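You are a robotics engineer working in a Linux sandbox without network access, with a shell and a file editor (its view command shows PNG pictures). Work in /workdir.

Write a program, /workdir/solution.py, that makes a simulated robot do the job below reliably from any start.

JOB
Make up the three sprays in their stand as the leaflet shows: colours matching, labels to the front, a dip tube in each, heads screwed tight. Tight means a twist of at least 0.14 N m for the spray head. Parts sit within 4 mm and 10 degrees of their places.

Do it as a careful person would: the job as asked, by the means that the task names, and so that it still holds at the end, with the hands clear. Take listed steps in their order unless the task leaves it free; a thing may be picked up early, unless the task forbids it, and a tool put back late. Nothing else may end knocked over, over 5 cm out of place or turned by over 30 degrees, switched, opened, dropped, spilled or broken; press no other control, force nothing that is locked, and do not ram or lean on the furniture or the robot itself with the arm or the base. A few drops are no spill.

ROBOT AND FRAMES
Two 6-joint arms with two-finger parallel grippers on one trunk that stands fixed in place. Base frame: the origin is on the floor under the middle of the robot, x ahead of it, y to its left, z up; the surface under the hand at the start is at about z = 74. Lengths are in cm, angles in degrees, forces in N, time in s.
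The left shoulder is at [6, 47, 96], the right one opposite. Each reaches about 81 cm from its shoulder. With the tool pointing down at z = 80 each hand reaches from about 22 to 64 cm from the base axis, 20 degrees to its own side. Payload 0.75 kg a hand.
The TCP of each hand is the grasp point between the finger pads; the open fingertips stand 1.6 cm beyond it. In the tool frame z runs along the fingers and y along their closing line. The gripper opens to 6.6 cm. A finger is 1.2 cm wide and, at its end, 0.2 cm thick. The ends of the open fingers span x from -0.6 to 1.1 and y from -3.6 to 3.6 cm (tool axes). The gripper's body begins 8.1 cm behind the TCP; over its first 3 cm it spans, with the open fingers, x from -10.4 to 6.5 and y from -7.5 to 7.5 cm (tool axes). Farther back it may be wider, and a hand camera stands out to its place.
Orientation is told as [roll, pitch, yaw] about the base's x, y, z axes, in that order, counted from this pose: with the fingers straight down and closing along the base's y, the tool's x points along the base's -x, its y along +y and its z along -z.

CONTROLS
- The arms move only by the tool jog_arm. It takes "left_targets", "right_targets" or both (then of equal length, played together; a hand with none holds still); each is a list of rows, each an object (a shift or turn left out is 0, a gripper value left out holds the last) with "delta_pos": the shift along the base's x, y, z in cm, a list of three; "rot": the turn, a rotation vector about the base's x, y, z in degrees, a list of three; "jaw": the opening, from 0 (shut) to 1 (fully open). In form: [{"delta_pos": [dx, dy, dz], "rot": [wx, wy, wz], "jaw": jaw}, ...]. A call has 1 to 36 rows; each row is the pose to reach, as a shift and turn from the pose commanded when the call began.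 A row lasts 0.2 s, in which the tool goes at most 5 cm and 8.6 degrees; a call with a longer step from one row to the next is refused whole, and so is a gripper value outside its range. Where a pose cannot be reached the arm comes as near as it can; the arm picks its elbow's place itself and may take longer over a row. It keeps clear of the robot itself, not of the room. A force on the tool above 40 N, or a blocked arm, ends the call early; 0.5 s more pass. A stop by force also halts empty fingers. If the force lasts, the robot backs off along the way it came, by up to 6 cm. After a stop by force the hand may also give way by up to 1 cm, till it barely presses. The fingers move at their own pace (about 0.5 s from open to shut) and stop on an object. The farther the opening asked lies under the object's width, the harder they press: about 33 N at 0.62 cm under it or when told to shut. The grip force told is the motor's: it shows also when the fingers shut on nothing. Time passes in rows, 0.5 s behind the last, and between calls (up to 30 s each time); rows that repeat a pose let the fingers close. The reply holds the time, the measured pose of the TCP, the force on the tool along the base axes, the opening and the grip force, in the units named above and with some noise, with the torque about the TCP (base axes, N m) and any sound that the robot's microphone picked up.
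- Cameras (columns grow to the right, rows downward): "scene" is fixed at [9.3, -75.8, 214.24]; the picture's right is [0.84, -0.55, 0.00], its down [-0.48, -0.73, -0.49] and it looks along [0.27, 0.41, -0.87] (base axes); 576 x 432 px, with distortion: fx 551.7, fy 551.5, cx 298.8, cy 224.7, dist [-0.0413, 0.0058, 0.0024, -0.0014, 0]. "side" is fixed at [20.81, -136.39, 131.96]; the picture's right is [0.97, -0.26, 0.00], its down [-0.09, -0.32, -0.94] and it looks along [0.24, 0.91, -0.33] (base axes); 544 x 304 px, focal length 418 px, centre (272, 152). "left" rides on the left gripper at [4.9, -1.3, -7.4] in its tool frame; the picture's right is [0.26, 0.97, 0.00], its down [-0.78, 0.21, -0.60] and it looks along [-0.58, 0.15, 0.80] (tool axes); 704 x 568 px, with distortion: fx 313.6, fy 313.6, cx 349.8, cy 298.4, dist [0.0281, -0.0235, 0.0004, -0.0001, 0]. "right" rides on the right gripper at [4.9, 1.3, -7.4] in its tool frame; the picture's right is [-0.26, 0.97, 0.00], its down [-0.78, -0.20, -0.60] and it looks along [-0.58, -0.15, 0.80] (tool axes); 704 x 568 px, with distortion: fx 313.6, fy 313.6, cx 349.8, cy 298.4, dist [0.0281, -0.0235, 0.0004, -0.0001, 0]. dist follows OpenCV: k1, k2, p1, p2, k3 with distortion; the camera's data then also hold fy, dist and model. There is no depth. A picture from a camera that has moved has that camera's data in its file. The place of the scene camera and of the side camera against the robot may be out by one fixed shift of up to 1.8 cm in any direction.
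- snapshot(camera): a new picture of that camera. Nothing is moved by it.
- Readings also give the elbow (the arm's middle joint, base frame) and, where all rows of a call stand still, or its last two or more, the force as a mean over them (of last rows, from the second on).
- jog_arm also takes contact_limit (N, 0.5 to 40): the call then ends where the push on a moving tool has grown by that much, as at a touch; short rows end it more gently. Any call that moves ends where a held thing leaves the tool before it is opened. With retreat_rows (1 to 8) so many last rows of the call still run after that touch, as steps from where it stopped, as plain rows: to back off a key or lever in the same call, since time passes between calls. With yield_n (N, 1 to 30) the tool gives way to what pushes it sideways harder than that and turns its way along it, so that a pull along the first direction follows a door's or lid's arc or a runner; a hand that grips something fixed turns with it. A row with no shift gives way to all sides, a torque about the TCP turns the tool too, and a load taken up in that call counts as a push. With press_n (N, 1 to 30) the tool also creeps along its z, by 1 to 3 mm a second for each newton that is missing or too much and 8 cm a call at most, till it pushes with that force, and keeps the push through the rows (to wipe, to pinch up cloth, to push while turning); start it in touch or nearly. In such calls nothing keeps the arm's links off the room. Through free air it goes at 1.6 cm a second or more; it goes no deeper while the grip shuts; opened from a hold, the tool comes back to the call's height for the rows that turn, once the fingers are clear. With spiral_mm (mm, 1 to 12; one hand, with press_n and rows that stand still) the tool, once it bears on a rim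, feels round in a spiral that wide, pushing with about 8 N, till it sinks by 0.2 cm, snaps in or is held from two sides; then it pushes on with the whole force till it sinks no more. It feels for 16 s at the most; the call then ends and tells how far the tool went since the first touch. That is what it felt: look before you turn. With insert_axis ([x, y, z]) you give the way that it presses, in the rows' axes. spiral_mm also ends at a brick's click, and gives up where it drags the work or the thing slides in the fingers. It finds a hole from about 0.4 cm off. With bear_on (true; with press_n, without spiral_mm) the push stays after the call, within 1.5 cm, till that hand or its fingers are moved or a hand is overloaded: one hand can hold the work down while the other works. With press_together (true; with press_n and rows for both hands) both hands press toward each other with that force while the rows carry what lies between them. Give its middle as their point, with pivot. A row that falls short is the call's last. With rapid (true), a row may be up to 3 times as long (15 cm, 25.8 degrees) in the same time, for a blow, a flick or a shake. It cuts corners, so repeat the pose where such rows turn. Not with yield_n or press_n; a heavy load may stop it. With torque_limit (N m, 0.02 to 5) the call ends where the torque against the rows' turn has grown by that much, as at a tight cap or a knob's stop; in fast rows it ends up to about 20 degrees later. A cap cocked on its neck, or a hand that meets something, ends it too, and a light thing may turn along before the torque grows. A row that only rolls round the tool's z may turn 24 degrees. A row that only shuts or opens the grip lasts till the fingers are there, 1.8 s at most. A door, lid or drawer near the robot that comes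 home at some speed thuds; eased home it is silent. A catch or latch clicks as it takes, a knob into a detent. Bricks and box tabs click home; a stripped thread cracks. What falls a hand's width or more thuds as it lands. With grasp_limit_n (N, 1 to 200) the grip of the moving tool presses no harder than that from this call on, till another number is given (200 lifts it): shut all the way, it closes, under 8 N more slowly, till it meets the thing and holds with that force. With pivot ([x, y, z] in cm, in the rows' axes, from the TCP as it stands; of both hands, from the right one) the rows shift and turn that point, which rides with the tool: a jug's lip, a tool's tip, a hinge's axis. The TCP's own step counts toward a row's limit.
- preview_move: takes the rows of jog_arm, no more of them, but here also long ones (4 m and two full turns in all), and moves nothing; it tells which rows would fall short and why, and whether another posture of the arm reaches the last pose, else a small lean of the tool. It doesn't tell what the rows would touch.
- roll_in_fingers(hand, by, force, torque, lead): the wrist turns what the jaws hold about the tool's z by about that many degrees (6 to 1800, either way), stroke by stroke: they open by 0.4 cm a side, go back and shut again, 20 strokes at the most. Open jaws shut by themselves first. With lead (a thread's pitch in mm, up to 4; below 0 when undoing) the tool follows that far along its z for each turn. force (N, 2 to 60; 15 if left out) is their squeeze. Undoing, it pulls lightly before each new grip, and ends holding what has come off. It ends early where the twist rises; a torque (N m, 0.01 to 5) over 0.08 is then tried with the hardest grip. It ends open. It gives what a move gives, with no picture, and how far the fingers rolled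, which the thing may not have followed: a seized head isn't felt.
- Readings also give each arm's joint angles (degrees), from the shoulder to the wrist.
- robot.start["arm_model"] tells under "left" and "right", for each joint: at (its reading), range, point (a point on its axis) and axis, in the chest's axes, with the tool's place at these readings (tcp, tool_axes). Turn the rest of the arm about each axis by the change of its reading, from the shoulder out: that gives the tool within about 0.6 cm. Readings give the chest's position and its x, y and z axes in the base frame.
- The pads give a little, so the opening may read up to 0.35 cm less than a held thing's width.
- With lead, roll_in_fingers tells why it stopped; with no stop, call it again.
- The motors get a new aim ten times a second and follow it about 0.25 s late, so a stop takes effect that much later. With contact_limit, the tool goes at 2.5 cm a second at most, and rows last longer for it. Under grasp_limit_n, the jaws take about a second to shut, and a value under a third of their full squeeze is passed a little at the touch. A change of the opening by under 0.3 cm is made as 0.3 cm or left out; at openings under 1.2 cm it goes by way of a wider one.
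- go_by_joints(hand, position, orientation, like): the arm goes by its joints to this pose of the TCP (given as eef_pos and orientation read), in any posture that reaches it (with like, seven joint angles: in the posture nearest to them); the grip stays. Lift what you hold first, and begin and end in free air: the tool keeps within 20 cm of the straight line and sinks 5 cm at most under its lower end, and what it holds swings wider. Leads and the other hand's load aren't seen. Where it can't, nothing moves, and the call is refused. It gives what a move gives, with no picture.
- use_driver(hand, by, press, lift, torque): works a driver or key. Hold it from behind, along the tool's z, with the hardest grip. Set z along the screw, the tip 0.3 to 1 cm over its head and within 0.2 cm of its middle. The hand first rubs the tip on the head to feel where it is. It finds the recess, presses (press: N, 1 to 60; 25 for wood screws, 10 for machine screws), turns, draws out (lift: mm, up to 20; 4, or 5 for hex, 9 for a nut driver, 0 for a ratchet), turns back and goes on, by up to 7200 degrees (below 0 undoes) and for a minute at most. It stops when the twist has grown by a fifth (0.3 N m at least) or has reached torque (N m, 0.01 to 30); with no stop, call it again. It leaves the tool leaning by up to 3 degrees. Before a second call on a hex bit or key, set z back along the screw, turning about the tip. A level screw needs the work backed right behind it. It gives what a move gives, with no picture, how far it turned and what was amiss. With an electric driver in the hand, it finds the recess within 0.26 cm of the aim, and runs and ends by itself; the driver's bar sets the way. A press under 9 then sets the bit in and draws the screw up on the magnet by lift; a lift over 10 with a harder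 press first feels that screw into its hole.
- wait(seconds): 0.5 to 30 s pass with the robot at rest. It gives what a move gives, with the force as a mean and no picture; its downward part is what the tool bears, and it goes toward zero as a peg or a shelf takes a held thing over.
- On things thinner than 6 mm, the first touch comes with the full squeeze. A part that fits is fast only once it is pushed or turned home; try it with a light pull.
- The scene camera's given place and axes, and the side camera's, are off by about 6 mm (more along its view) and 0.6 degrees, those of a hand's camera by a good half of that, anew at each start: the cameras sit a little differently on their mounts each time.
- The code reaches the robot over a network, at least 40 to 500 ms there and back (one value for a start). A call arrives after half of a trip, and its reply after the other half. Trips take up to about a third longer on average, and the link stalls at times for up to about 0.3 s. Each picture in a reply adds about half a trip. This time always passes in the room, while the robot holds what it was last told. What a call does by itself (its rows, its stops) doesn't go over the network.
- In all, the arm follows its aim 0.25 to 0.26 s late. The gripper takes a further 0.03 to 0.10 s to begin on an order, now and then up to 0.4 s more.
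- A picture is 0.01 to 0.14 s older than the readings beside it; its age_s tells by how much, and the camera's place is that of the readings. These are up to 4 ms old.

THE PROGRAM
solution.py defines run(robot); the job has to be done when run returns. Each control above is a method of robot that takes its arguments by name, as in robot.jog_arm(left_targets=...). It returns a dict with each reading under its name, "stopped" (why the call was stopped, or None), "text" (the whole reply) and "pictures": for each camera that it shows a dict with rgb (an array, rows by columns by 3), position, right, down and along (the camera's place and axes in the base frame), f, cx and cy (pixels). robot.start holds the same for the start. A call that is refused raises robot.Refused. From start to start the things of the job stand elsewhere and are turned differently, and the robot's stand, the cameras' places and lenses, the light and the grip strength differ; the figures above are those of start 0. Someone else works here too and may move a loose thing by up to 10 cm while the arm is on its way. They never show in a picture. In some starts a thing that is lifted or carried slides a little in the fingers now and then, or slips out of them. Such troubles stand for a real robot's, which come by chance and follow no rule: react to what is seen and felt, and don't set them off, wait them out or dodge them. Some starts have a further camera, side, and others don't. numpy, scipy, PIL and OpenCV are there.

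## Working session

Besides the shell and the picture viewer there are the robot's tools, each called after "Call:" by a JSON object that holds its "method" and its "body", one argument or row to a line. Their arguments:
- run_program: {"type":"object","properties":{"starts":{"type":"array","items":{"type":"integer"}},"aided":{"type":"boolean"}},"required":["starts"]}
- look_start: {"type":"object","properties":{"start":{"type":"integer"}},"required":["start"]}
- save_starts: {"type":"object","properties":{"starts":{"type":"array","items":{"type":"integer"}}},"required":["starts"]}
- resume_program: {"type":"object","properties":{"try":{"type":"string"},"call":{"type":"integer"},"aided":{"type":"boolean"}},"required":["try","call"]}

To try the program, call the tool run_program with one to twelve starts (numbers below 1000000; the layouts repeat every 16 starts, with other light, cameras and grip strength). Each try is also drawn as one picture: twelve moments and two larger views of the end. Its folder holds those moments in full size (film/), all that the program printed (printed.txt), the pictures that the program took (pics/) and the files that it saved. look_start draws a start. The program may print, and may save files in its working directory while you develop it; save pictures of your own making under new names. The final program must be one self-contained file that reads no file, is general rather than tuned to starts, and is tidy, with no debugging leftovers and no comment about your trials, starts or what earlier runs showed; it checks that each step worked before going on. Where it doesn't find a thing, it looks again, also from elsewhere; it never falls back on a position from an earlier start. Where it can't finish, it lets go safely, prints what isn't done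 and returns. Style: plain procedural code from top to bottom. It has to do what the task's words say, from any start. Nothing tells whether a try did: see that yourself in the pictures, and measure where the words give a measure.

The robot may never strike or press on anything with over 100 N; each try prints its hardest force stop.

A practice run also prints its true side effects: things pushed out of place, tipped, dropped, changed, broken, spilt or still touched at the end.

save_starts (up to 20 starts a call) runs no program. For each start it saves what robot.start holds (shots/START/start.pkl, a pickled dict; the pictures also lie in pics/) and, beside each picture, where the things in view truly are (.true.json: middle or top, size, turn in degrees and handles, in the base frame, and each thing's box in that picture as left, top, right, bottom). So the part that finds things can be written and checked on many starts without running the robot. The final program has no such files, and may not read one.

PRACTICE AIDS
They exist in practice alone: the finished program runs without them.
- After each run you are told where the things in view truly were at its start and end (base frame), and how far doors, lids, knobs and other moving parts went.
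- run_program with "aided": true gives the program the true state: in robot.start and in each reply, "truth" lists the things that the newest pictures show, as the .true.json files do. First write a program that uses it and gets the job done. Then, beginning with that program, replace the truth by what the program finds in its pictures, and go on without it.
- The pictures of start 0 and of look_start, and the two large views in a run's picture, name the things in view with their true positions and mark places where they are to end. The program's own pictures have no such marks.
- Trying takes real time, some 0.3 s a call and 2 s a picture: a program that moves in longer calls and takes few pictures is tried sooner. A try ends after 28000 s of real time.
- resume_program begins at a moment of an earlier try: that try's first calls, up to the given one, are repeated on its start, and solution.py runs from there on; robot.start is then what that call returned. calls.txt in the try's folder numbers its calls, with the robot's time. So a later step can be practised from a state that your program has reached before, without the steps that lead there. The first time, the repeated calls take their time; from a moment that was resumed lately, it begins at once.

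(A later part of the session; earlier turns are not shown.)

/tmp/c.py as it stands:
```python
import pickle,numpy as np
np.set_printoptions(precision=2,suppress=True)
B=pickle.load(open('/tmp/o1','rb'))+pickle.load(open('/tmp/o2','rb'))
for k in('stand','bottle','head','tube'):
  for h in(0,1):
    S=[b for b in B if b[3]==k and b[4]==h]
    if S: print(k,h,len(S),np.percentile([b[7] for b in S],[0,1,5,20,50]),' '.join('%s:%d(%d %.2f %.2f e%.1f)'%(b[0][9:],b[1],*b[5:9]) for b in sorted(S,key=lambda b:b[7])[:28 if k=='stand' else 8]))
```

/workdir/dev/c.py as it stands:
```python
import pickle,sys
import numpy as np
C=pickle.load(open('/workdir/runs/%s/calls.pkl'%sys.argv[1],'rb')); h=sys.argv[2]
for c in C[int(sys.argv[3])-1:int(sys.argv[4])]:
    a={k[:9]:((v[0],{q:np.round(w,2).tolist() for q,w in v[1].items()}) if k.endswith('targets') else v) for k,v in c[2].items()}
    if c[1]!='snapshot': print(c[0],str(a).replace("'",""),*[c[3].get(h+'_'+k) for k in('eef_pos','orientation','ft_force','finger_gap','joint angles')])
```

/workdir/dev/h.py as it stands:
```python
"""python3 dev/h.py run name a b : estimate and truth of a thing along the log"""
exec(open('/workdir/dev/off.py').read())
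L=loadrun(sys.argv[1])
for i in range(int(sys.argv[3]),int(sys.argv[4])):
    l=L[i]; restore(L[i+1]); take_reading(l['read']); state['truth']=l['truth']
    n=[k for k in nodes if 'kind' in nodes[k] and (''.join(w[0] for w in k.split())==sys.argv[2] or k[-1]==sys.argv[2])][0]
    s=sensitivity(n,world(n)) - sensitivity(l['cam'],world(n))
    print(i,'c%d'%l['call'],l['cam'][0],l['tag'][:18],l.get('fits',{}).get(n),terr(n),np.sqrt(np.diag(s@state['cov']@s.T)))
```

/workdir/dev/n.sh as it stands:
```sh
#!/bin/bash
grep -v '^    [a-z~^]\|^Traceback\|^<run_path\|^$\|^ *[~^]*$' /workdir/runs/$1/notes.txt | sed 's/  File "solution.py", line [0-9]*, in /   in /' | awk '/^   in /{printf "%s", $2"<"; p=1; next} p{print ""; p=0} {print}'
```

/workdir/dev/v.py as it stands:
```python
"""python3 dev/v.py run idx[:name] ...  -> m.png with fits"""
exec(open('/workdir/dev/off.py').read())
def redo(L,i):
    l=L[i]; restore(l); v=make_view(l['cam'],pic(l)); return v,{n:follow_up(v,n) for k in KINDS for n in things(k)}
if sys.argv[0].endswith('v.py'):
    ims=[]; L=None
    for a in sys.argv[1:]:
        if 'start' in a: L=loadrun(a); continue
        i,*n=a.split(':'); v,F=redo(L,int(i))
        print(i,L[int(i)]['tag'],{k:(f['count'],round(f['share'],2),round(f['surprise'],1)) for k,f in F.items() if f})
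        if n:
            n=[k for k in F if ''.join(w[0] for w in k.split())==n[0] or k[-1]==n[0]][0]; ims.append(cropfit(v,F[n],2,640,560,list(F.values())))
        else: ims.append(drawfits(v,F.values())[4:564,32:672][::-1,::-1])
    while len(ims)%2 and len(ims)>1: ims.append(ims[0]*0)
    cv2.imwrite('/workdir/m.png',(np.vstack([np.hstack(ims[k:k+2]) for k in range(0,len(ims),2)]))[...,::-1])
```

```bash
cd /workdir && sleep 60; pgrep -f alt.py; cat /tmp/alt?.txt | grep -v 'alt - ' | sed 's/_start/_/' | cut -c1-190 | head -100; echo; cat /tmp/alt?.txt | grep 'alt - ' | awk '{print $1,$4,$6,$7}' | sort | uniq -c
```

```text
6437
021_60 52 l own aim<lower< bottle | first 26/16 w0.17 s1.0 0:4/16,1:22/31 e0.56 | alt 39/6 w0.36 s1.8 0:16/19,1:23/29 e0.47
021_60 60 l own aim<lower< bottle | first 24/15 w0.20 s0.3 0:2/14,1:22/29 e0.63 | alt 37/3 w0.69 s0.7 0:17/17,1:20/26 e0.49
021_60 80 r obs aim<lower< bottle | first 41/42 w0.09 s1.0 0:39/76,1:2/13 e0.73 | alt 88/1 w0.93 s2.2 0:75/76,1:13/13 e0.24
021_60 85 l own aim<lower< bottle | first 43/24 w0.08 s0.4 0:21/36,1:22/41 e0.21 | alt 65/7 w0.36 s1.2 0:36/40,1:29/35 e0.48
021_60 94 l own pick tube 3 | first 59/27 w0.05 s0.5 0:2/12,1:15/18,3:29/29,4:13/21,5:0/34 e0.60 | alt 81/12 w0.25 s1.2 0:2/10,1:16/19,3:25/25,4:17/19,5:21/33 e0.85
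021_60 148 l own lower<plac tube 1 | first 11/0 w0.87 s0.1 1:11/12 e0.12 | alt 35/0 w0.94 s0.3 0:6/6,1:29/30 e0.71
021_61 16 l own aim<lower< bottle | first 83/63 w0.01 s1.3 0:60/122,1:23/25 e0.43 | alt 115/37 w0.33 s0.9 0:93/129,1:22/25 e0.66
021_61 18 l own aim<lower< bottle | first 74/69 w0.01 s1.3 0:55/121,1:19/26 e0.49 | alt 114/38 w0.30 s1.0 0:92/129,1:22/25 e0.65
021_61 80 l own pick tube 1 | first 57/25 w0.07 s0.5 0:9/9,1:12/17,3:26/28,4:10/21,5:0/33 e0.52 | alt 73/13 w0.36 s2.1 0:8/9,1:10/18,3:21/22,4:16/18,5:18/32 e0.92
021_62 26 r obs aim<lower< bottle | first 41/35 w0.09 s0.9 0:40/72,1:1/8 e3.10 | alt 79/0 w1.00 s1.6 0:73/73,1:6/6 e2.62
021_62 28 r obs lower<plac bottle | first 43/27 w0.09 s0.8 0:42/66,1:1/7 e2.88 | alt 78/0 w1.00 s2.9 0:71/71,1:7/7 e2.57
021_62 81 r own lower<plac bottle | first 65/29 w0.29 s0.3 0:44/72,1:21/23 e2.88 | alt 85/0 w0.97 s0.4 0:63/63,1:22/23 e2.64
021_62 110 r own pick bottle | first 38/21 w0.04 s1.0 0:26/38,1:12/31 e0.22 | alt 60/7 w0.32 s1.9 0:38/41,1:22/30 e0.31
021_62 132 l own aim<lower< bottle | first 61/12 w0.69 s0.7 0:44/52,1:17/26 e0.26 | alt 80/4 w0.77 s1.3 0:52/52,1:28/36 e0.27
021_62 149 l own aim<lower< bottle | first 32/7 w0.37 s0.4 0:8/15,1:24/24 e1.00 | alt 46/0 w1.00 s0.8 0:20/20,1:26/26 e0.69
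021_62 151 l own aim<lower< bottle | first 28/13 w0.15 s1.1 0:5/18,1:23/23 e0.93 | alt 43/0 w1.00 s0.7 0:18/18,1:25/25 e0.72
021_62 153 l own aim<lower< bottle | first 28/13 w0.18 s0.3 0:5/18,1:23/23 e0.96 | alt 42/0 w0.95 s0.8 0:18/18,1:24/25 e0.63
021_62 155 l own aim<lower< bottle | first 27/24 w0.08 s0.1 0:4/28,1:23/23 e1.05 | alt 43/0 w1.00 s1.8 0:18/18,1:25/25 e0.77
021_62 197 r own lower<plac tube 1 | first 10/0 w1.00 s0.4 1:10/10 e0.15 | alt 35/0 w1.00 s0.4 0:6/6,1:29/29 e0.54
021_62 227 l own aim<lower< tube 3 | first 29/0 w1.00 s0.1 1:29/29 e0.13 | alt 66/10 w0.77 s1.1 1:29/29,3:1/12,4:6/14,5:30/32 e2.13
021_63 68 l own aim<lower< tube 3 | first 69/30 w0.06 s0.2 0:0/12,1:25/29,3:32/32,4:12/21,5:0/35 e0.45 | alt 102/9 w0.22 s2.1 0:0/10,1:24/31,3:26/26,4:19/19,5:33/34 e0.02
021_63 70 l own aim<lower< tube 3 | first 69/29 w0.04 s0.2 0:0/12,1:25/28,3:32/32,4:12/21,5:0/35 e0.39 | alt 103/7 w0.22 s1.3 0:0/11,1:24/28,3:26/26,4:20/20,5:33/33 e0.04
021_63 74 l own aim<lower< tube 3 | first 69/29 w0.03 s0.2 0:0/13,1:26/27,3:31/32,4:12/21,5:0/35 e0.43 | alt 105/7 w0.29 s1.2 0:0/11,1:28/30,3:26/26,4:19/19,5:32/33 e0.12
021_63 78 l own aim<lower< tube 3 | first 67/31 w0.06 s0.3 0:0/13,1:23/27,3:32/32,4:12/22,5:0/35 e0.52 | alt 102/8 w0.20 s1.4 0:0/11,1:26/29,3:25/26,4:19/19,5:32/33 e0.09
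021_63 87 l own lower<plac tube 3 | first 66/31 w0.07 s0.4 0:0/13,1:23/27,3:32/32,4:11/22,5:0/35 e0.59 | alt 102/7 w0.21 s1.6 0:0/11,1:25/27,3:25/25,4:20/20,5:32/33 e0.15
021_63 91 l own aim<lower< tube 3 | first 69/30 w0.03 s0.2 0:0/13,1:26/28,3:32/32,4:11/22,5:0/35 e0.39 | alt 105/7 w0.20 s1.3 0:0/11,1:27/29,3:26/26,4:20/20,5:32/34 e0.14
021_63 95 l own aim<lower< tube 3 | first 67/31 w0.07 s0.2 0:0/13,1:25/27,3:32/32,4:10/22,5:0/35 e0.54 | alt 103/7 w0.19 s1.2 0:0/11,1:26/29,3:25/25,4:20/20,5:32/33 e0.04
021_63 99 l own aim<lower< tube 3 | first 65/32 w0.08 s0.2 0:0/13,1:25/27,3:32/32,4:8/22,5:0/35 e0.61 | alt 101/6 w0.18 s1.7 0:0/10,1:26/29,3:24/24,4:19/19,5:32/32 e0.05
021_63 108 l own lower<plac tube 3 | first 66/31 w0.09 s0.1 0:1/13,1:25/27,3:32/32,4:8/22,5:0/35 e0.65 | alt 99/7 w0.17 s1.6 0:0/10,1:25/28,3:24/24,4:19/19,5:31/32 e0.07
021_63 112 l own aim<lower< tube 3 | first 67/31 w0.02 s0.3 0:0/13,1:26/29,3:31/31,4:10/21,5:0/35 e0.51 | alt 100/7 w0.17 s2.2 0:0/10,1:25/29,3:24/24,4:19/19,5:32/33 e0.09
021_63 116 l own aim<lower< tube 3 | first 68/30 w0.05 s0.2 0:0/12,1:27/29,3:32/32,4:9/21,5:0/35 e0.54 | alt 98/7 w0.16 s2.2 0:0/10,1:25/28,3:22/23,4:19/19,5:32/33 e0.08
021_63 120 l own aim<lower< tube 3 | first 65/30 w0.02 s0.4 0:0/12,1:26/28,3:29/29,4:10/22,5:0/34 e0.52 | alt 98/7 w0.16 s1.6 0:0/10,1:23/27,3:23/23,4:19/19,5:33/33 e0.08
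021_63 129 l own lower<plac tube 3 | first 64/29 w0.07 s0.4 0:0/11,1:24/26,3:30/30,4:10/22,5:0/34 e0.64 | alt 96/8 w0.17 s1.4 0:0/9,1:24/29,3:22/22,4:19/19,5:31/33 e0.18
021_63 133 l own aim<lower< tube 3 | first 64/29 w0.03 s0.3 0:0/11,1:24/26,3:30/30,4:10/22,5:0/34 e0.43 | alt 98/7 w0.17 s1.4 0:0/9,1:25/29,3:23/23,4:18/18,5:32/33 e0.15
021_63 137 l own aim<lower< tube 3 | first 63/31 w0.09 s0.2 0:0/12,1:25/27,3:30/30,4:8/22,5:0/34 e0.62 | alt 96/7 w0.26 s1.8 0:0/9,1:26/29,3:20/21,4:18/18,5:32/33 e0.14
021_63 139 l own aim<lower< tube 3 | first 72/20 w0.20 s1.2 0:0/10,1:24/26,3:25/25,4:13/19,5:10/33 e0.22 | alt 96/6 w0.24 s1.6 0:0/8,1:26/30,3:21/21,4:18/18,5:31/31 e0.15
021_63 141 l own aim<lower< tube 3 | first 62/29 w0.09 s0.3 0:0/11,1:24/27,3:28/28,4:10/21,5:0/34 e0.56 | alt 98/6 w0.26 s2.3 0:0/9,1:27/30,3:21/21,4:18/18,5:32/32 e0.08
021_63 143 l own aim<lower< tube 3 | first 62/29 w0.11 s0.3 0:0/11,1:24/27,3:28/28,4:10/21,5:0/34 e0.41 | alt 96/7 w0.24 s1.8 0:0/8,1:25/31,3:21/21,4:18/18,5:32/32 e0.15
021_63 152 l own lower<plac tube 3 | first 65/28 w0.12 s0.6 0:4/11,1:24/27,3:28/28,4:9/21,5:0/34 e0.62 | alt 100/4 w0.62 s1.7 0:4/8,1:27/31,3:20/20,4:18/18,5:31/32 e0.10
021_63 156 l own aim<lower< tube 3 | first 67/24 w0.07 s0.3 0:5/11,1:24/26,3:26/26,4:12/20,5:0/33 e0.37 | alt 100/5 w0.59 s1.2 0:4/9,1:27/31,3:20/20,4:18/18,5:31/32 e0.05
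021_63 191 l own lower<plac tube 1 | first 13/2 w0.71 s0.4 0:9/11,1:4/7 e0.16 | alt 33/1 w0.91 s0.7 0:13/14,1:20/21 e1.21
021_63 210 l own pick tube 2 | first 31/23 w0.03 s0.7 1:24/24,3:5/10,4:2/13,5:0/30 e0.08 | alt 46/15 w0.30 s1.0 1:25/25,3:8/10,4:4/12,5:9/30 e0.05
021_67 50 l own pick bottle | first 20/8 w0.10 s1.3 1:20/36 e0.39 | alt 33/1 w0.54 s1.5 0:6/6,1:27/29 e0.81
021_68 108 l own pick tube 1 | first 122/22 w0.08 s3.3 0:13/15,1:12/22,3:66/67,4:31/38,5:0/25 e0.31 | alt 151/12 w0.44 s2.6 0:12/13,1:15/21,3:57/60,4:35/37,5:32/45 e0.40
021_68 109 l own lower<plac tube 1 | first 124/16 w0.28 s0.6 0:7/8,1:16/18,3:54/54,4:29/34,5:18/42 e1.28 | alt 157/5 w0.76 s0.6 0:9/9,1:15/21,3:65/66,4:38/39,5:30/33 e0.37
021_68 110 r obs aim<lower< tube 1 | first 21/73 w0.01 s1.1 0:5/15,1:3/13,3:13/87,4:0/28,5:0/25 e1.11 | alt 97/45 w0.37 s1.4 0:17/19,1:9/13,3:13/88,4:32/42,5:26/26 e0.12
021_68 112 r obs aim<lower< tube 1 | first 44/67 w0.11 s0.8 0:7/16,1:6/19,3:30/88,4:1/31,5:0/25 e0.28 | alt 99/39 w0.24 s0.7 0:17/18,1:10/18,3:24/87,4:26/30,5:22/25 e0.04
021_68 114 r obs aim<lower< tube 1 | first 38/76 w0.02 s0.5 0:8/16,1:7/19,3:23/90,4:0/41,5:0/25 e0.32 | alt 102/38 w0.31 s0.7 0:17/19,1:10/18,3:25/87,4:27/30,5:23/25 e0.08
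021_68 116 r obs aim<lower< tube 1 | first 43/60 w0.10 s1.7 0:6/16,1:5/17,3:2/73,4:18/33,5:12/24 e0.23 | alt 96/34 w0.32 s3.1 0:17/18,1:10/16,3:17/72,4:33/33,5:19/25 e0.07
021_69 75 l own aim<lower< bottle | first 43/21 w0.18 s0.8 0:18/30,1:25/44 e0.11 | alt 58/5 w0.58 s1.4 0:29/29,1:29/40 e0.35
021_70 11 r own pick<draw_ bottle | first 42/25 w0.12 s1.2 0:20/37,1:22/38 e0.25 | alt 67/0 w1.00 s1.0 0:37/37,1:30/30 e0.24
021_70 79 l own aim<lower< tube 3 | first 47/17 w0.10 s0.7 1:29/29,3:11/12,4:7/13,5:0/28 e0.32 | alt 75/1 w0.95 s0.9 1:28/29,3:9/9,4:12/12,5:26/27 e0.25
021_73 53 r own lower<plac bottle | first 43/21 w0.06 s0.1 0:18/32,1:25/40 e0.13 | alt 64/5 w0.65 s1.5 0:30/31,1:34/42 e0.42
021_73 55 r own aim<lower< bottle | first 43/26 w0.04 s1.2 0:19/37,1:24/40 e0.31 | alt 63/4 w0.72 s1.4 0:30/31,1:33/39 e0.40
021_73 57 r own aim<lower< bottle | first 42/26 w0.05 s0.5 0:19/37,1:23/40 e0.32 | alt 58/4 w0.63 s2.3 0:32/33,1:26/32 e0.47
021_73 59 r own aim<lower< bottle | first 41/27 w0.05 s0.4 0:19/37,1:22/40 e0.39 | alt 59/7 w0.60 s1.5 0:28/30,1:31/41 e0.33
021_73 80 l obs aim<lower< bottle | first 37/26 w0.07 s0.8 0:33/53,1:4/16 e0.64 | alt 61/3 w0.91 s2.3 0:48/51,1:13/13 e0.29
021_73 82 l obs aim<lower< bottle | first 37/26 w0.08 s0.9 0:31/52,1:6/16 e0.58 | alt 65/2 w0.91 s2.1 0:52/54,1:13/13 e0.23
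021_73 84 l obs aim<lower< bottle | first 40/24 w0.13 s0.5 0:34/53,1:6/16 e0.63 | alt 64/0 w1.00 s2.5 0:52/52,1:12/12 e0.25
021_73 106 l obs aim<lower< bottle | first 24/20 w0.09 s0.8 0:23/43,1:1/2 e0.67 | alt 45/0 w1.00 s1.2 0:44/44,1:1/1 e0.15
021_73 108 l obs aim<lower< bottle | first 25/21 w0.09 s0.7 0:23/44,1:2/3 e0.66 | alt 45/0 w1.00 s1.2 0:44/44,1:1/1 e0.11
021_73 136 r own lower<plac tube 3 | first 11/0 w0.84 s0.3 1:11/12 e0.14 | alt 34/0 w0.93 s0.4 0:6/6,1:28/29 e0.60
021_73 144 r obs aim<lower< tube 2 | first 55/27 w0.04 s0.6 3:18/44,4:37/44,5:0/21 e1.93 | alt 75/14 w0.52 s1.5 3:17/40,4:39/43,5:19/20 e1.69
021_73 146 r obs aim<lower< tube 2 | first 56/26 w0.11 s1.0 3:18/42,4:38/45,5:0/21 e1.11 | alt 76/14 w0.53 s2.0 3:16/42,4:41/41,5:19/21 e0.29
021_73 150 r obs aim<lower< tube 2 | first 39/32 w0.16 s2.0 3:1/39,4:31/43,5:7/21 e2.38 | alt 60/18 w0.35 s1.4 3:13/41,4:28/35,5:19/21 e0.32
021_74 17 l own lower<plac bottle | first 166/81 w0.23 s3.2 0:152/230,1:14/20 e0.34 | alt 193/56 w0.48 s1.3 0:179/233,1:14/19 e0.24
021_74 43 l own lower<plac bottle | first 74/63 w0.02 s1.8 0:60/122,1:14/16 e0.39 | alt 93/40 w0.22 s2.0 0:82/122,1:11/12 e0.51
021_74 45 l own aim<lower< bottle | first 65/67 w0.01 s1.3 0:54/121,1:11/12 e0.40 | alt 91/39 w0.21 s2.2 0:84/122,1:7/10 e0.48
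021_74 64 l own lower<plac bottle | first 48/20 w0.22 s1.0 0:35/43,1:13/37 e0.08 | alt 67/9 w0.50 s0.8 0:46/53,1:21/25 e0.13
021_74 154 l own lower<plac tube 3 | first 10/0 w0.93 s0.5 1:10/11 e0.22 | alt 31/2 w0.75 s0.5 0:3/5,1:28/31 e0.52
021_74 225 r own aim<lower< e head | first 119/42 w0.34 s0.6 0:2/7,2:68/95,3:49/69 e0.13 | alt 143/23 w0.29 s3.3 0:0/6,2:84/97,3:59/67 e0.03
021_74 227 r own aim<lower< e head | first 117/43 w0.27 s0.5 0:0/6,2:66/94,3:51/69 e0.14 | alt 147/19 w0.56 s1.1 0:2/5,2:84/97,3:61/67 e0.05
021_85 79 r obs lower<plac bottle | first 93/43 w0.09 s1.0 0:91/126,1:2/18 e0.59 | alt 149/15 w0.76 s3.5 0:125/136,1:24/33 e0.75
021_85 89 l own aim<lower< bottle | first 50/36 w0.13 s0.7 0:20/52,1:30/39 e0.17 | alt 67/23 w0.22 s1.0 0:39/59,1:28/35 e0.31
021_85 95 l own pick tube 2 | first 26/21 w0.02 s1.0 1:26/26,3:0/4,4:0/11,5:0/27 e0.13 | alt 43/0 w1.00 s0.6 1:28/28,4:2/2,5:13/13 e0.71
021_85 172 r own lower<plac n head | first 100/53 w0.13 s2.3 0:10/10,2:34/82,3:56/66 e0.57 | alt 128/21 w0.49 s1.2 0:9/9,2:63/82,3:56/61 e0.21
021_89 166 l own lower<plac tube 1 | first 21/34 w0.09 s1.1 0:0/6,1:2/4,3:9/19,4:1/26,5:9/34 e2.93 | alt 92/14 w0.29 s1.3 0:1/12,1:2/5,3:68/75,4:21/29 e1.49
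021_89 168 l own aim<lower< tube 1 | first 81/16 w0.25 s1.3 0:1/9,1:0/2,3:26/33,4:31/33,5:23/37 e1.99 | alt 137/8 w0.23 s0.7 0:1/10,1:0/2,3:46/52,4:46/46,5:44/44 e0.62
021_89 169 r obs aim<lower< tube 1 | first 4/103 w0.01 s0.3 0:0/27,1:4/19,3:0/92,4:0/48,5:0/24 e2.48 | alt 136/25 w0.62 s2.9 0:13/18,1:23/27,3:44/77,4:37/41,5:19/24 e0.36
021_89 170 l own aim<lower< tube 1 | first 64/19 w0.12 s2.0 0:0/12,1:2/6,3:16/22,4:25/27,5:21/36 e2.48 | alt 109/18 w0.21 s1.1 0:1/14,1:4/9,3:31/35,4:42/45,5:31/43 e1.27
021_89 171 r obs aim<lower< tube 1 | first 5/93 w0.01 s0.2 0:0/24,1:5/15,3:0/84,4:0/45,5:0/24 e2.52 | alt 149/12 w0.80 s2.7 0:12/16,1:21/25,3:58/71,4:36/39,5:22/23 e0.12
021_89 172 l own aim<lower< tube 1 | first 66/18 w0.29 s1.9 0:2/12,1:3/6,3:17/21,4:26/28,5:18/36 e2.50 | alt 90/17 w0.21 s1.0 0:1/13,1:5/7,3:24/28,4:35/37,5:25/40 e1.77
021_89 173 r obs aim<lower< tube 1 | first 4/101 w0.01 s0.6 0:0/25,1:3/17,3:0/91,4:1/48,5:0/25 e3.13 | alt 141/17 w0.67 s2.3 0:11/12,1:19/25,3:50/75,4:38/40,5:23/24 e0.15
021_89 174 l own aim<lower< tube 1 | first 67/19 w0.30 s2.0 0:2/14,1:5/7,3:15/22,4:22/24,5:23/38 e2.73 | alt 105/20 w0.37 s1.1 0:2/16,1:5/9,3:26/32,4:44/45,5:28/44 e1.65
021_89 175 r obs aim<lower< tube 1 | first 21/87 w0.03 s1.2 0:0/12,1:0/11,3:9/98,4:12/50,5:0/24 e3.12 | alt 135/23 w0.60 s3.0 0:15/16,1:20/21,3:35/79,4:41/41,5:24/24 e0.02
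021_89 176 l own aim<lower< tube 1 | first 68/25 w0.20 s2.3 0:2/13,1:5/8,3:18/34,4:24/27,5:19/37 e3.05 | alt 91/22 w0.35 s1.1 0:3/14,1:7/10,3:22/36,4:34/36,5:25/40 e2.36
022_100 66 l own lower<plac bottle | first 21/48 w0.05 s1.0 0:21/49,1:0/40 e0.42 | alt 67/12 w0.30 s1.2 0:41/50,1:26/32 e0.18
022_100 101 r own lower<plac tube 3 | first 41/16 w0.46 s0.8 1:22/23,3:5/8,4:5/13,5:9/29 e0.10 | alt 76/0 w0.95 s1.4 1:24/25,3:9/9,4:13/13,5:30/30 e0.13
022_101 122 r own is_in_line tube 1 | first 16/0 w1.00 s0.5 0:14/14,1:2/2 e0.14 | alt 41/0 w0.94 s1.6 0:16/17,1:25/25 e0.48
022_102 23 l obs aim<lower< bottle | first 15/62 w0.01 s2.2 0:13/72,1:2/9 e2.00 | alt 65/0 w1.00 s3.7 0:58/58,1:7/7 e0.54
022_102 44 r own pick bottle | first 55/47 w0.02 s0.8 0:35/73,1:20/39 e0.25 | alt 83/28 w0.30 s1.9 0:54/78,1:29/37 e0.13
022_102 58 l own lower<plac bottle | first 22/56 w0.11 s0.7 0:3/50,1:19/38 e0.43 | alt 65/10 w0.46 s2.0 0:40/45,1:25/36 e0.34
022_102 137 l own pick tube 3 | first 37/22 w0.04 s1.8 1:27/29,3:5/8,4:5/13,5:0/31 e0.35 | alt 67/9 w0.72 s2.8 0:0/1,1:25/27,3:10/12,4:9/14,5:23/31 e0.32
022_102 138 l own lower<plac tube 3 | first 56/10 w0.42 s0.8 1:22/28,3:6/7,4:11/13,5:17/29 e0.53 | alt 80/2 w0.74 s2.5 1:24/28,3:12/12,4:14/14,5:30/31 e0.11
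022_102 148 l own lower<plac tube 3 | first 52/18 w0.33 s1.6 1:26/32,3:4/11,4:6/14,5:16/31 e0.21 | alt 77/3 w0.58 s1.5 1:23/29,3:10/11,4:14/14,5:30/30 e0.22
022_104 74 l own is_in_line tube 1 | first 15/1 w0.89 s0.3 0:12/13,1:3/4 e0.10 | alt 34/1 w0.87 s0.6 0:14/15,1:20/21 e0.56
022_104 83 r own is_in_line tube 1 | first 8/0 w0.90 s0.2 1:8/9 e0.22 | alt 34/0 w0.93 s0.5 0:7/7,1:27/28 e0.60
022_104 84 l obs aim<lower< tube 1 | first 16/58 w0.01 s1.0 3:0/54,4:3/53,5:13/25 e2.55 | alt 84/27 w0.30 s1.2 3:29/73,4:46/50,5:9/15 e0.32
022_104 93 r own is_in_line tube 1 | first 9/0 w0.90 s0.1 1:9/10 e0.17 | alt 33/0 w0.93 s0.4 0:7/7,1:26/27 e0.64
022_104 101 r own is_in_line tube 1 | first 11/1 w0.78 s0.2 1:11/13 e0.10 | alt 34/1 w0.93 s0.5 0:5/6,1:29/30 e0.61

      1 021_start60 obs bottle |
     25 021_start62 obs bottle |
     32 021_start62 own bottle |
      3 021_start73 obs tube 2
      6 021_start73 own tube 2
      1 021_start85 own bottle |
      1 021_start89 own tube 1
      1 022_start102 own bottle |
```

```bash
cd /workdir && sleep 45; pgrep -f alt.py; (cat /tmp/alt1.txt | grep '^023'; tail -n +13 /tmp/alt2.txt) | sed 's/_start/_/' | cut -c1-190 | grep -i tube | head -70; grep -n "def finger_shape" -A14 src/p2_shapes.py
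```

```text
6437
022_104 84 l obs aim<lower< tube 1 | first 16/58 w0.01 s1.0 3:0/54,4:3/53,5:13/25 e2.55 | alt 84/27 w0.30 s1.2 3:29/73,4:46/50,5:9/15 e0.32
022_104 93 r own is_in_line tube 1 | first 9/0 w0.90 s0.1 1:9/10 e0.17 | alt 33/0 w0.93 s0.4 0:7/7,1:26/27 e0.64
022_104 101 r own is_in_line tube 1 | first 11/1 w0.78 s0.2 1:11/13 e0.10 | alt 34/1 w0.93 s0.5 0:5/6,1:29/30 e0.61
022_106 93 l own is_in_line tube 2 | first 13/0 w0.93 s0.3 0:12/13,1:1/1 e0.22 | alt 31/1 w0.81 s0.6 0:12/14,1:19/19 e0.31
022_106 108 l own pick tube 3 | first 78/27 w0.04 s1.0 0:11/12,1:19/19,3:40/40,4:8/25,5:0/36 e0.25 | alt 102/13 w0.64 s0.8 0:11/12,1:20/21,3:31/35,4:15/24,5:25/36 e0.30
022_106 123 r own is_in_line tube 3 | first 13/0 w0.78 s0.1 0:12/13,1:1/1 e0.09 | alt 33/1 w0.92 s0.7 0:13/14,1:20/21 e0.31
022_107 145 l own is_in_line tube 2 | first 13/1 w0.81 s0.7 0:9/11,1:4/5 e0.31 | alt 35/1 w0.90 s0.3 0:10/12,1:25/25 e0.18
022_107 153 l own is_in_line tube 2 | first 15/0 w1.00 s0.6 0:12/12,1:3/3 e0.20 | alt 34/0 w0.95 s0.7 0:12/13,1:22/22 e0.25
022_111 167 r own is_in_line tube 1 | first 11/0 w1.00 s0.1 1:11/11 e0.06 | alt 33/0 w1.00 s0.5 0:7/7,1:26/26 e0.73
022_96 109 l own lower<plac tube 1 | first 102/14 w0.22 s1.6 0:1/13,1:4/13,3:34/41,4:26/26,5:37/37 e0.34 | alt 123/1 w0.95 s1.2 0:11/11,1:14/14,3:36/39,4:25/25,5:37/37 e0.24
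022_99 103 r own is_in_line tube 2 | first 8/2 w0.68 s0.6 0:8/12 e0.21 | alt 31/2 w0.82 s0.6 0:9/13,1:22/22 e0.37
90:def finger_shape(gap):
91-    return [{**piece, "points": (piece["points"] + (0, gap / 2, 0)) * (1, side, 1),
92-             "planes": (piece["planes"] - np.outer(piece["planes"][:, 1], (0, 0, 0, gap / 2))) * (1, side, 1, 1)}
93-            for side in (-1, 1) for piece in FINGER]
94-
95-
96-def shape_of(kind, colour=None):
97-    if kind == "stand":
98-        return stand_shape()
99-    if kind == "tube":
100-        return tube_shape()
101-    return bottle_shape(colour) if kind == "bottle" else head_shape(colour)
102-
103-
104-def hand_balls(gap):
```

```bash
cd /workdir && pgrep -f alt.py; cat /tmp/alt1.txt | grep '^023' | sed 's/_start/_/' | cut -c1-190 | head -50; for s in 115 117 118 123; do echo == $s; dev/n.sh 023_start$s | cut -c1-200 | grep -B9 -A5 TROUBLE | head -24; done
```

```text
6437
023_113 18 l own lower<plac bottle | first 62/80 w0.04 s1.0 0:37/115,1:25/30 e0.16 | alt 97/43 w0.15 s1.3 0:72/115,1:25/26 e0.36
023_113 20 l own aim<lower< bottle | first 73/69 w0.01 s1.0 0:53/116,1:20/32 e0.18 | alt 99/42 w0.19 s1.3 0:74/116,1:25/25 e0.30
== 115
c221 t314 lowered green bottle [ 0.44  0.31 -0.02 -0.18  0.2   0.06] True
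        true [43.8, -10.2, 81.1] y-167.0 t1 z[74.0, 88.3] | est-true [0.38 0.09 0.06] y2.0 t0.5
   #58 c226 l place: s(213 0.88 1.0) gb(70 0.94 0.7) pb(70 0.99 0.4) gh(22 1.00 0.3)
c226 t319 placed green bottle [ 0.17  0.21 -0.3  -0.11  0.06 -0.  ]
        true [43.7, -10.2, 81.1] y-167.0 t0 z[74.0, 88.2] | est-true [ 0.39  0.19 -0.  ] y1.7 t0.3
c226 t319 carry green bottle right bottle to stand [0. 0.] cost 0.0 tilt 0
   #59 c230 r aim<grasp<pick: s(126 0.99 0.8) gb(65 0.97 0.7) pb(27 0.98 0.2)
   #60 c234 r aim<grasp<pick: s(133 0.92 0.8) gb(91 0.99 0.8) pb(34 1.00 0.2)
c236 t332 STOP stopped in row 4 (right hand): the held thing left the tool; the commanded pose is now the measured one
c236 t334 TROUBLE the green bottle did not come up with the hand
work<next_step<carry<pick<
c264 t375 carry green bottle right bottle to stand [0. 0.] cost 0.0 tilt 0
   #69 c267 r aim<grasp<pick: s(172 0.94 0.3) bb(67 0.97 0.2) gb(66 1.00 0.4) pb(18 1.00 0.5) dt3(19 1.00 0.6)
   #70 c270 r aim<grasp<pick: s(194 0.88 1.0) bb(47 0.96 0.3) gb(103 0.89 0.6)
   #71 c274 r pick: s(130 0.91 0.9) gb(87 0.78 1.0) pb(20 1.00 0.2)
== 117
   #99 c370 r is_in_line<lower<place: s(53 0.92 0.1) pb(36 0.97 0.3) bh(36 0.97 0.3) gh(98 0.98 0.2) ph(84 0.98 0.5) dt2(81 0.86 0.1)
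c370 t576 lowered dip tube 2 [-0.25 -0.22  0.03  0.03 -0.2   9.17] True
        true [35.8, -22.1, 92.6] y-174.0 t0 z[85.4, 99.8] | est-true [-0.38 -0.21 -0.13] y88.0 t0.6
   #100 c374 r is_in_line<lower<place: s(81 0.89 0.5) pb(52 0.92 0.4) gh(105 0.97 0.7) ph(19 1.00 0.1) dt2(74 0.77 2.6)
c374 t582 lowered dip tube 2 [ 8.05 13.31 -6.83 -3.06  2.19  0.56] True
        true [35.9, -22.2, 83.3] y-174.0 t0 z[76.1, 90.5] | est-true [0.63 1.45 0.3 ] y81.8 t15.4
c374 t582 RETRY dip tube 2 0.07577271192582202 1.12
   #101 c378 l aim<lower<place: s(44 0.95 0.6) gb(67 1.00 0.9) pb(41 1.00 0.8) bh(32 0.89 0.9) gh(62 0.94 0.4) ph(22 0.91 0.1) dt2(106 0.22 0.4)
   #102 c380 r aim<lower<place: s(45 0.93 0.7) pb(22 0.98 0.2) bh(54 0.97 0.5) gh(81 0.97 0.4) ph(69 0.97 0.2) dt2(169 0.54 1.5)
c380 t593 TROUBLE the dip tube 2 is not where it was
work<next_step<carry<place<lower<aim<
c395 t614 carry dip tube 2 right tube to pink bottle [0. 0.] cost 6.2 tilt -30
   #108 c399 r lower<place: pb(14 1.00 0.3) bh(43 0.98 0.6) gh(69 0.96 0.3) ph(56 0.98 0.3) dt2(170 0.32 1.0)
   #109 c402 l aim<lower<place: s(116 0.93 1.4) bb(49 0.98 1.2) gb(50 0.86 0.4) pb(39 1.00 0.7) bh(41 0.87 0.9) gh(41 1.00 0.2) ph(54 0.98 0.4) dt2(128 0.57 2.2)
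   #110 c404 r aim<lower<place: pb(18 1.00 0.4) bh(44 0.99 0.1) gh(69 0.96 0.2) ph(56 0.98 0.2) dt2(142 0.21 1.3)
== 118
c27 t43 carry blue bottle right bottle to None [ 52. -34.] cost 20.8 tilt 75
   #8 c30 r aim<grasp<pick<draw_stand_closer: s(308 0.83 1.1) bb(123 0.72 1.4) gb(37 0.73 0.3) pb(100 0.97 0.5) dt1(50 0.92 0.9) dt2(58 0.95 0.5) dt3(68 0.63 0.3)
   #9 c34 r aim<grasp<pick<draw_stand_closer: s(294 0.67 1.1) bb(127 0.71 0.9) gb(30 0.63 0.4) pb(79 1.00 1.3) dt1(33 0.90 0.4) dt2(38 0.91 0.3) dt3(45 0.45 0.3)
   #10 c39 r aim<grasp<pick<draw_stand_closer: s(282 0.78 1.5) bb(152 0.62 1.0) gb(34 0.71 0.2) pb(79 0.95 0.5) dt1(50 0.77 0.3) dt2(59 0.64 0.2) dt3(70 0.29 0.1)
c42 t87 STOP stopped in row 1 (right hand): the force on the tool passed its limit at 40 N (the readings are from after the stop); the commanded pose is now the me
c42 t88 TROUBLE the right hand met something
draw_stand_closer<carry<pick<grasp<aim<settle<
c70 t133 carry blue bottle right bottle to None [ 52. -34.] cost 21.3 tilt 75
   #19 c73 r aim<grasp<pick<draw_stand_closer: s(312 0.88 1.0) bb(125 0.88 0.6) gb(39 0.74 0.2) pb(101 0.98 0.3) dt1(48 0.96 0.1) dt2(59 0.96 0.1) dt3(67 0.72 0.2)
   #20 c76 r aim<grasp<pick<draw_stand_closer: s(284 0.65 0.8) bb(129 0.72 0.9) gb(31 0.61 0.2) pb(80 1.00 0.6) dt1(31 0.89 0.2) dt2(36 0.93 0.2) dt3(42 0.73 0.3)
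   #21 c80 r pick<draw_stand_closer: s(246 0.70 0.8) bb(64 0.83 1.1) gb(29 0.62 0.2) pb(27 1.00 0.3) dt1(48 0.93 0.7) dt2(49 0.95 0.6) dt3(65 0.52 0.1)
== 123
   #11 c47 r pull<draw_stand_closer: s(291 0.89 3.0) gh(39 0.97 0.4) ph(53 0.60 0.4)
c47 t93 pull right 2 8 [ 38.14 -16.9 ] to [ 32.64 -12.39] yaw 88 cost 4.8 left 0.0 tilt 8
   #12 c50 r aim<grasp<pull<draw_stand_closer: s(215 0.77 1.4)
   #13 c53 r aim<grasp<pull<draw_stand_closer: s(218 0.77 2.9)
c55 t108 pulled [-0.44  1.12  0.  ] [7.7, 2.6, -4.2] 5.12 None
c56 t110 pulled [-0.29  0.57  0.  ] [-8.3, -28.7, 2.5] 5.04 None
   #14 c62 r pull<draw_stand_closer: s(405 0.96 1.8)
c62 t118 carry blue bottle left bottle to None [44. -2.] cost 7.7 tilt -22
   #15 c66 l aim<grasp<pick: s(109 0.75 0.7) bb(156 0.53 0.8) pb(51 0.96 1.4) bh(22 0.90 0.2) gh(14 0.80 0.3) ph(15 0.93 0.1) dt3(120 0.79 1.1)
c66 t132 TROUBLE the blue bottle is not where it was
work<next_step<carry<pick<grasp<aim<
c93 t168 carry blue bottle left bottle to None [44. -2.] cost 7.7 tilt -22
   #24 c97 l aim<grasp<pick: s(95 0.81 0.5) bb(153 0.58 0.8) pb(100 0.83 0.5) gh(29 0.86 0.3) dt3(83 0.99 0.6)
   #25 c101 l aim<grasp<pick: s(95 0.65 1.0) bb(202 0.54 0.9) pb(57 0.76 0.3) gh(13 1.00 0.3) dt3(43 0.94 0.3)
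   #26 c104 l aim<grasp<pick: s(97 0.76 0.3) bb(153 0.58 0.5) pb(95 0.85 0.4) gh(38 0.81 0.2) dt3(78 0.99 0.4)
```

```bash
cd /workdir && dev/n.sh 023_start117 | cut -c1-200 | awk '/#110 c404/{p=1} p' | head -22;  python3 dev/v.py 023_start117 100 108 023_start118 9 10 023_start123 15 25 >/dev/null; python3 dev/c.py 023_start118 right 30 43 | cut -c1-260;  python3 dev/c.py 023_start115 right 231 238 | cut -c1-260; python3 dev/h.py 023_start115 gb 59 71
```

```text
   #110 c404 r aim<lower<place: pb(18 1.00 0.4) bh(44 0.99 0.1) gh(69 0.96 0.2) ph(56 0.98 0.2) dt2(142 0.21 1.3)
   #111 c407 l aim<lower<place: s(115 0.96 0.2) bb(52 0.98 0.3) gb(50 0.86 0.1) pb(39 1.00 0.4) bh(38 0.86 0.2) gh(41 1.00 0.1) ph(54 0.98 0.3) dt2(131 0.71 1.1)
   #112 c409 r aim<lower<place: s(38 0.66 0.4) pb(36 1.00 0.8) bh(14 1.00 0.3) gh(61 0.99 1.2) ph(53 0.99 0.5) dt2(182 0.73 1.7)
   #113 c412 l aim<lower<place: s(115 0.96 0.1) bb(51 1.00 0.3) gb(51 0.84 0.2) pb(37 1.00 0.4) bh(40 0.82 0.2) gh(41 1.00 0.1) ph(54 0.96 0.3) dt2(118 0.64 1.3)
   #114 c414 r aim<lower<place: pb(23 1.00 0.4) bh(45 0.98 0.8) gh(69 0.98 0.9) ph(57 0.97 0.3) dt2(132 0.36 1.1)
   #115 c417 l aim<lower<place: s(115 0.96 0.1) bb(52 0.99 0.2) gb(51 0.84 0.1) pb(39 1.00 0.3) bh(40 0.86 0.1) gh(41 1.00 0.1) ph(54 1.00 0.3) dt2(134 0.81 2.1)
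   #116 c419 r aim<lower<place: s(67 0.82 0.8) pb(29 0.81 0.3) gh(60 0.96 0.1) ph(52 0.99 0.3) dt2(152 0.34 2.2)
   #117 c423 l aim<lower<place: s(115 0.95 0.1) bb(51 1.00 0.2) gb(51 0.84 0.1) pb(36 1.00 0.2) bh(40 0.88 0.1) gh(41 1.00 0.1) ph(54 1.00 0.3) dt2(127 0.78 2.0)
   #118 c425 r aim<lower<place: s(45 0.73 0.2) pb(45 0.99 0.4) bh(13 0.85 0.2) gh(60 0.98 0.2) ph(53 0.97 0.2) dt2(146 0.37 2.6)
   #119 c429 l is_in_line<lower<place: s(114 0.96 0.1) bb(51 1.00 0.2) gb(51 0.84 0.1) pb(36 0.24 0.2) bh(39 0.89 0.1) gh(41 1.00 0.1) ph(54 1.00 0.2) dt2(63 0.62 0.4)
   #120 c431 r is_in_line<lower<place: s(64 0.52 0.4) pb(45 0.03 0.0) gh(67 0.98 0.8) ph(28 0.95 0.0) dt2(178 0.76 3.0)
c431 t661 lowered dip tube 2 [-0.56  8.68  5.53 -2.31 -0.38  9.75] True
        true [35.4, -23.2, 92.5] y-138.0 t7 z[85.1, 99.8] | est-true [-0.73  1.79  0.47] y87.5 t9.0
c431 t661 RETRY dip tube 2 9.548485961510494 1.12
   #121 c435 l aim<lower<place: s(74 0.85 1.6) gb(61 0.98 1.0) pb(36 1.00 1.7) bh(26 0.87 0.8) gh(59 0.94 0.9) ph(33 1.00 0.2) dt2(116 0.51 2.4)
   #122 c437 r aim<lower<place: s(47 0.79 1.0) pb(26 1.00 0.6) bh(11 0.73 0.1) gh(62 0.97 0.4) ph(51 0.98 0.1) dt2(182 0.68 1.3)
   #123 c440 l aim<lower<place: s(70 0.90 0.2) gb(61 0.98 0.9) pb(36 1.00 1.4) bh(25 0.89 0.4) gh(59 0.97 0.6) ph(33 0.94 0.4) dt2(109 0.66 1.9)
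   #124 c442 r aim<lower<place: pb(25 1.00 1.0) bh(45 0.98 1.1) gh(72 0.96 0.7) ph(59 0.98 0.4) dt2(153 0.22 0.8)
   #125 c445 l aim<lower<place: s(72 0.92 0.3) gb(62 0.98 0.3) pb(36 1.00 1.1) bh(26 0.89 0.3) gh(59 0.94 0.5) ph(33 1.00 0.1) dt2(119 0.66 1.5)
   #126 c447 r aim<lower<place: s(28 0.82 0.9) pb(37 1.00 0.5) bh(44 0.95 0.2) gh(65 0.98 0.7) ph(55 0.98 0.2) dt2(147 0.70 1.3)
   #127 c450 l aim<lower<place: s(73 0.92 0.2) gb(62 0.98 0.3) pb(36 1.00 1.0) bh(26 0.89 0.2) gh(59 0.97 0.4) ph(33 1.00 0.1) dt2(117 0.66 0.7)
   #128 c452 r aim<lower<place: s(41 0.85 0.3) pb(39 1.00 0.6) bh(24 0.96 0.3) gh(64 0.95 0.4) ph(54 0.97 0.3) dt2(126 0.98 1.4)
31 {right_tar: (3, {delta_pos: [1.82, 1.59, -3.12], rot: [0.59, -0.7, -1.59]})} [37.9, -2.72, 77.1] [-12.4, -18.1, 73.6] [-7.2, -9.6, 4.0] 6.6 [56.7, 41.2, 0.0, 88.0, -13.4, 30.6, -4.6]
32 {right_tar: (1, {delta_pos: [-0.41, 0.29, -0.19], rot: [0.11, 0.35, 0.52]})} [37.86, -2.5, 76.96] [-12.2, -18.2, 73.3] [-6.8, -11.0, 2.9] 6.6 [56.8, 41.6, 0.0, 87.6, -13.1, 30.6, -4.5]
33 {seconds: 0.5} [37.85, -2.49, 76.96] [-12.1, -18.3, 73.3] [-7.7, -11.2, 4.2] 6.6 [56.8, 41.6, 0.0, 87.6, -13.1, 30.7, -4.5]
35 {right_tar: (6, {delta_pos: [-0.34, -0.94, -0.68], rot: [-7.33, -25.11, -1.55]})} [37.42, -2.25, 77.47] [-39.6, -18.2, 81.4] [-4.8, -1.1, 11.8] 6.55 [66.6, 43.2, 0.0, 93.0, -68.2, 36.7, 46.6]
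36 {right_tar: (1, {delta_pos: [0.66, -0.92, -0.8], rot: [-0.68, -0.1, -1.07]})} [37.49, -2.31, 77.47] [-40.4, -18.9, 81.6] [-11.2, 2.5, 20.5] 6.55 [66.7, 43.3, 0.0, 93.6, -70.7, 36.7, 49.3]
37 {right_tar: (1, {delta_pos: [0.42, -0.26, -0.45], rot: [-0.7, 0.72, -0.6]})} [37.5, -2.27, 77.44] [-39.9, -18.4, 81.5] [-16.1, -8.9, 23.4] 6.53 [66.6, 43.4, 0.0, 93.0, -69.0, 36.7, 47.4]
38 {seconds: 0.5} [37.5, -2.26, 77.44] [-39.9, -18.3, 81.5] [-15.4, -6.4, 23.2] 6.53 [66.6, 43.4, 0.0, 93.0, -68.9, 36.7, 47.3]
40 {right_tar: (1, {delta_pos: [0.18, -1.04, -1.12], rot: [-1.67, -0.76, -0.52]})} [37.63, -2.32, 77.48] [-40.8, -18.8, 81.5] [-15.1, 1.4, 28.6] 6.55 [66.7, 43.6, 0.0, 93.2, -70.9, 37.1, 49.4]
41 {right_tar: (1, {delta_pos: [0.1, -0.68, -0.89], rot: [-1.67, 0.35, -0.26]})} [37.61, -2.33, 77.46] [-41.0, -18.8, 81.6] [-19.6, -6.1, 33.7] 6.53 [66.8, 43.6, 0.0, 93.3, -71.2, 37.2, 49.7]
42 {right_tar: (1, {delta_pos: [0.21, -0.63, -0.83], rot: [-1.43, 0.3, -0.32]})} [37.59, -2.26, 77.51] [-41.4, -18.4, 81.7] [-1.6, 0.4, 5.1] 6.53 [67.0, 43.7, 0.0, 93.0, -71.0, 37.8, 49.1]
43 {seconds: 0.5} [37.59, -2.26, 77.51] [-41.4, -18.4, 81.8] [-2.1, 1.0, 4.4] 6.53 [67.0, 43.7, 0.0, 93.0, -71.0, 37.8, 49.1]
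231 {right_tar: (2, {delta_pos: [-0.11, -0.26, -4.07], rot: [-0.84, -0.04, -0.27]})} [43.63, -10.68, 88.23] [1.4, -1.3, -169.6] [2.4, 0.4, 4.4] 6.59 [44.2, 39.8, 0.0, 63.8, -0.5, 78.2, -146.2]
232 {right_tar: (1, {delta_pos: [0.11, -0.13, -0.27], rot: [0.38, 0.43, 0.08]})} [43.62, -10.69, 87.9] [1.4, -1.3, -169.6] [1.2, 1.6, 3.9] 6.59 [44.2, 40.0, 0.0, 64.1, -0.5, 77.7, -146.2]
233 {seconds: 0.5} [43.63, -10.69, 87.9] [1.4, -1.3, -169.6] [2.2, 2.1, 4.9] 6.59 [44.2, 40.0, 0.0, 64.1, -0.5, 77.7, -146.2]
235 {right_tar: (3, {jaw: 0.0}), grasp_lim: 25} [43.63, -10.7, 87.79] [1.2, -1.6, -169.6] [-0.8, 0.6, 3.7] 2.43 [44.0, 40.1, 0.0, 64.1, -0.1, 77.7, -146.4]
236 {right_tar: (4, {delta_pos: [0.16, 0.15, 7.03], rot: [1.85, -1.92, 0.02]})} [43.64, -10.66, 92.37] [1.1, -1.5, -169.6] [5.4, 4.9, 1.8] 0.0 [44.0, 38.0, 0.0, 58.9, -0.1, 84.9, -146.4]
237 {seconds: 0.5} [43.65, -10.65, 92.37] [1.1, -1.5, -169.6] [5.0, 4.4, 2.7] 0.0 [44.0, 38.0, 0.0, 58.9, -0.1, 84.8, -146.4]
238 {right_tar: (3, {jaw: 1.0}), grasp_lim: 200} [43.67, -10.67, 92.35] [1.2, -1.4, -169.6] [-4.5, -5.2, -1.5] 6.56 [44.0, 38.0, 0.0, 58.9, -0.2, 84.8, -146.4]
59 c230 r aim<grasp<pick (65, 0.97, 0.7) true [43.7, -10.2, 81.1] y-167.0 t0 z[74.0, 88.2] | est-true [ 0.43  0.24 -0.  ] y1.2 t0.2 [0.37 0.38 1.5  0.12 0.11 0.12]
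60 c234 r aim<grasp<pick (91, 0.99, 0.8) true [32.6, -22.0, 82.3] y-94.0 t0 z[75.2, 89.4] | est-true [-32.35  21.93 -75.62] y-86.1 t179.8 [0.65 1.57 1.44 0.59 0.51 0.32]
61 c242 l survey None true [32.6, -22.0, 82.3] y-94.0 t0 z[75.2, 89.4] | est-true [-32.35  21.93 -75.62] y-86.1 t179.8 [0.65 1.57 1.45 0.71 0.59 0.38]
62 c245 l survey None true [32.6, -22.0, 82.3] y-94.0 t0 z[75.2, 89.4] | est-true [-32.35  21.93 -75.62] y-86.1 t179.8 [0.65 1.57 1.45 0.69 0.56 0.33]
63 c248 l survey None true [32.6, -22.0, 82.3] y-94.0 t0 z[75.2, 89.4] | est-true [-32.35  21.93 -75.62] y-86.1 t179.8 [0.65 1.57 1.45 0.68 0.57 0.31]
64 c251 l survey None true [32.6, -22.0, 82.3] y-94.0 t0 z[75.2, 89.4] | est-true [-32.35  21.93 -75.62] y-86.1 t179.8 [0.65 1.57 1.45 0.67 0.58 0.29]
65 c255 r survey None true [32.6, -22.0, 82.3] y-94.0 t0 z[75.2, 89.4] | est-true [-32.35  21.93 -75.62] y-86.1 t179.8 [0.65 1.57 1.44 0.72 0.56 0.41]
66 c258 r survey None true [32.6, -22.0, 82.3] y-94.0 t0 z[75.2, 89.4] | est-true [-32.35  21.93 -75.62] y-86.1 t179.8 [0.65 1.57 1.44 0.71 0.56 0.35]
67 c261 r survey None true [32.6, -22.0, 82.3] y-94.0 t0 z[75.2, 89.4] | est-true [-32.35  21.93 -75.62] y-86.1 t179.8 [0.65 1.57 1.44 0.69 0.57 0.31]
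68 c264 r survey None true [43.8, -10.6, 81.1] y-167.0 t0 z[74.0, 88.2] | est-true [0.42 0.26 0.17] y0.9 t0.3 [0.51 0.47 2.77 0.28 0.29 0.22]
69 c267 r aim<grasp<pick (66, 1.0, 0.4) true [43.8, -10.6, 81.1] y-167.0 t0 z[74.0, 88.2] | est-true [0.44 0.26 0.13] y0.5 t0.3 [0.4  0.32 2.1  0.1  0.13 0.17]
70 c270 r aim<grasp<pick (103, 0.89, 0.6) true [43.8, -10.6, 81.1] y-167.0 t0 z[74.0, 88.2] | est-true [0.45 0.3  0.17] y0.7 t0.3 [1.49 0.66 1.86 0.18 0.39 0.19]
```

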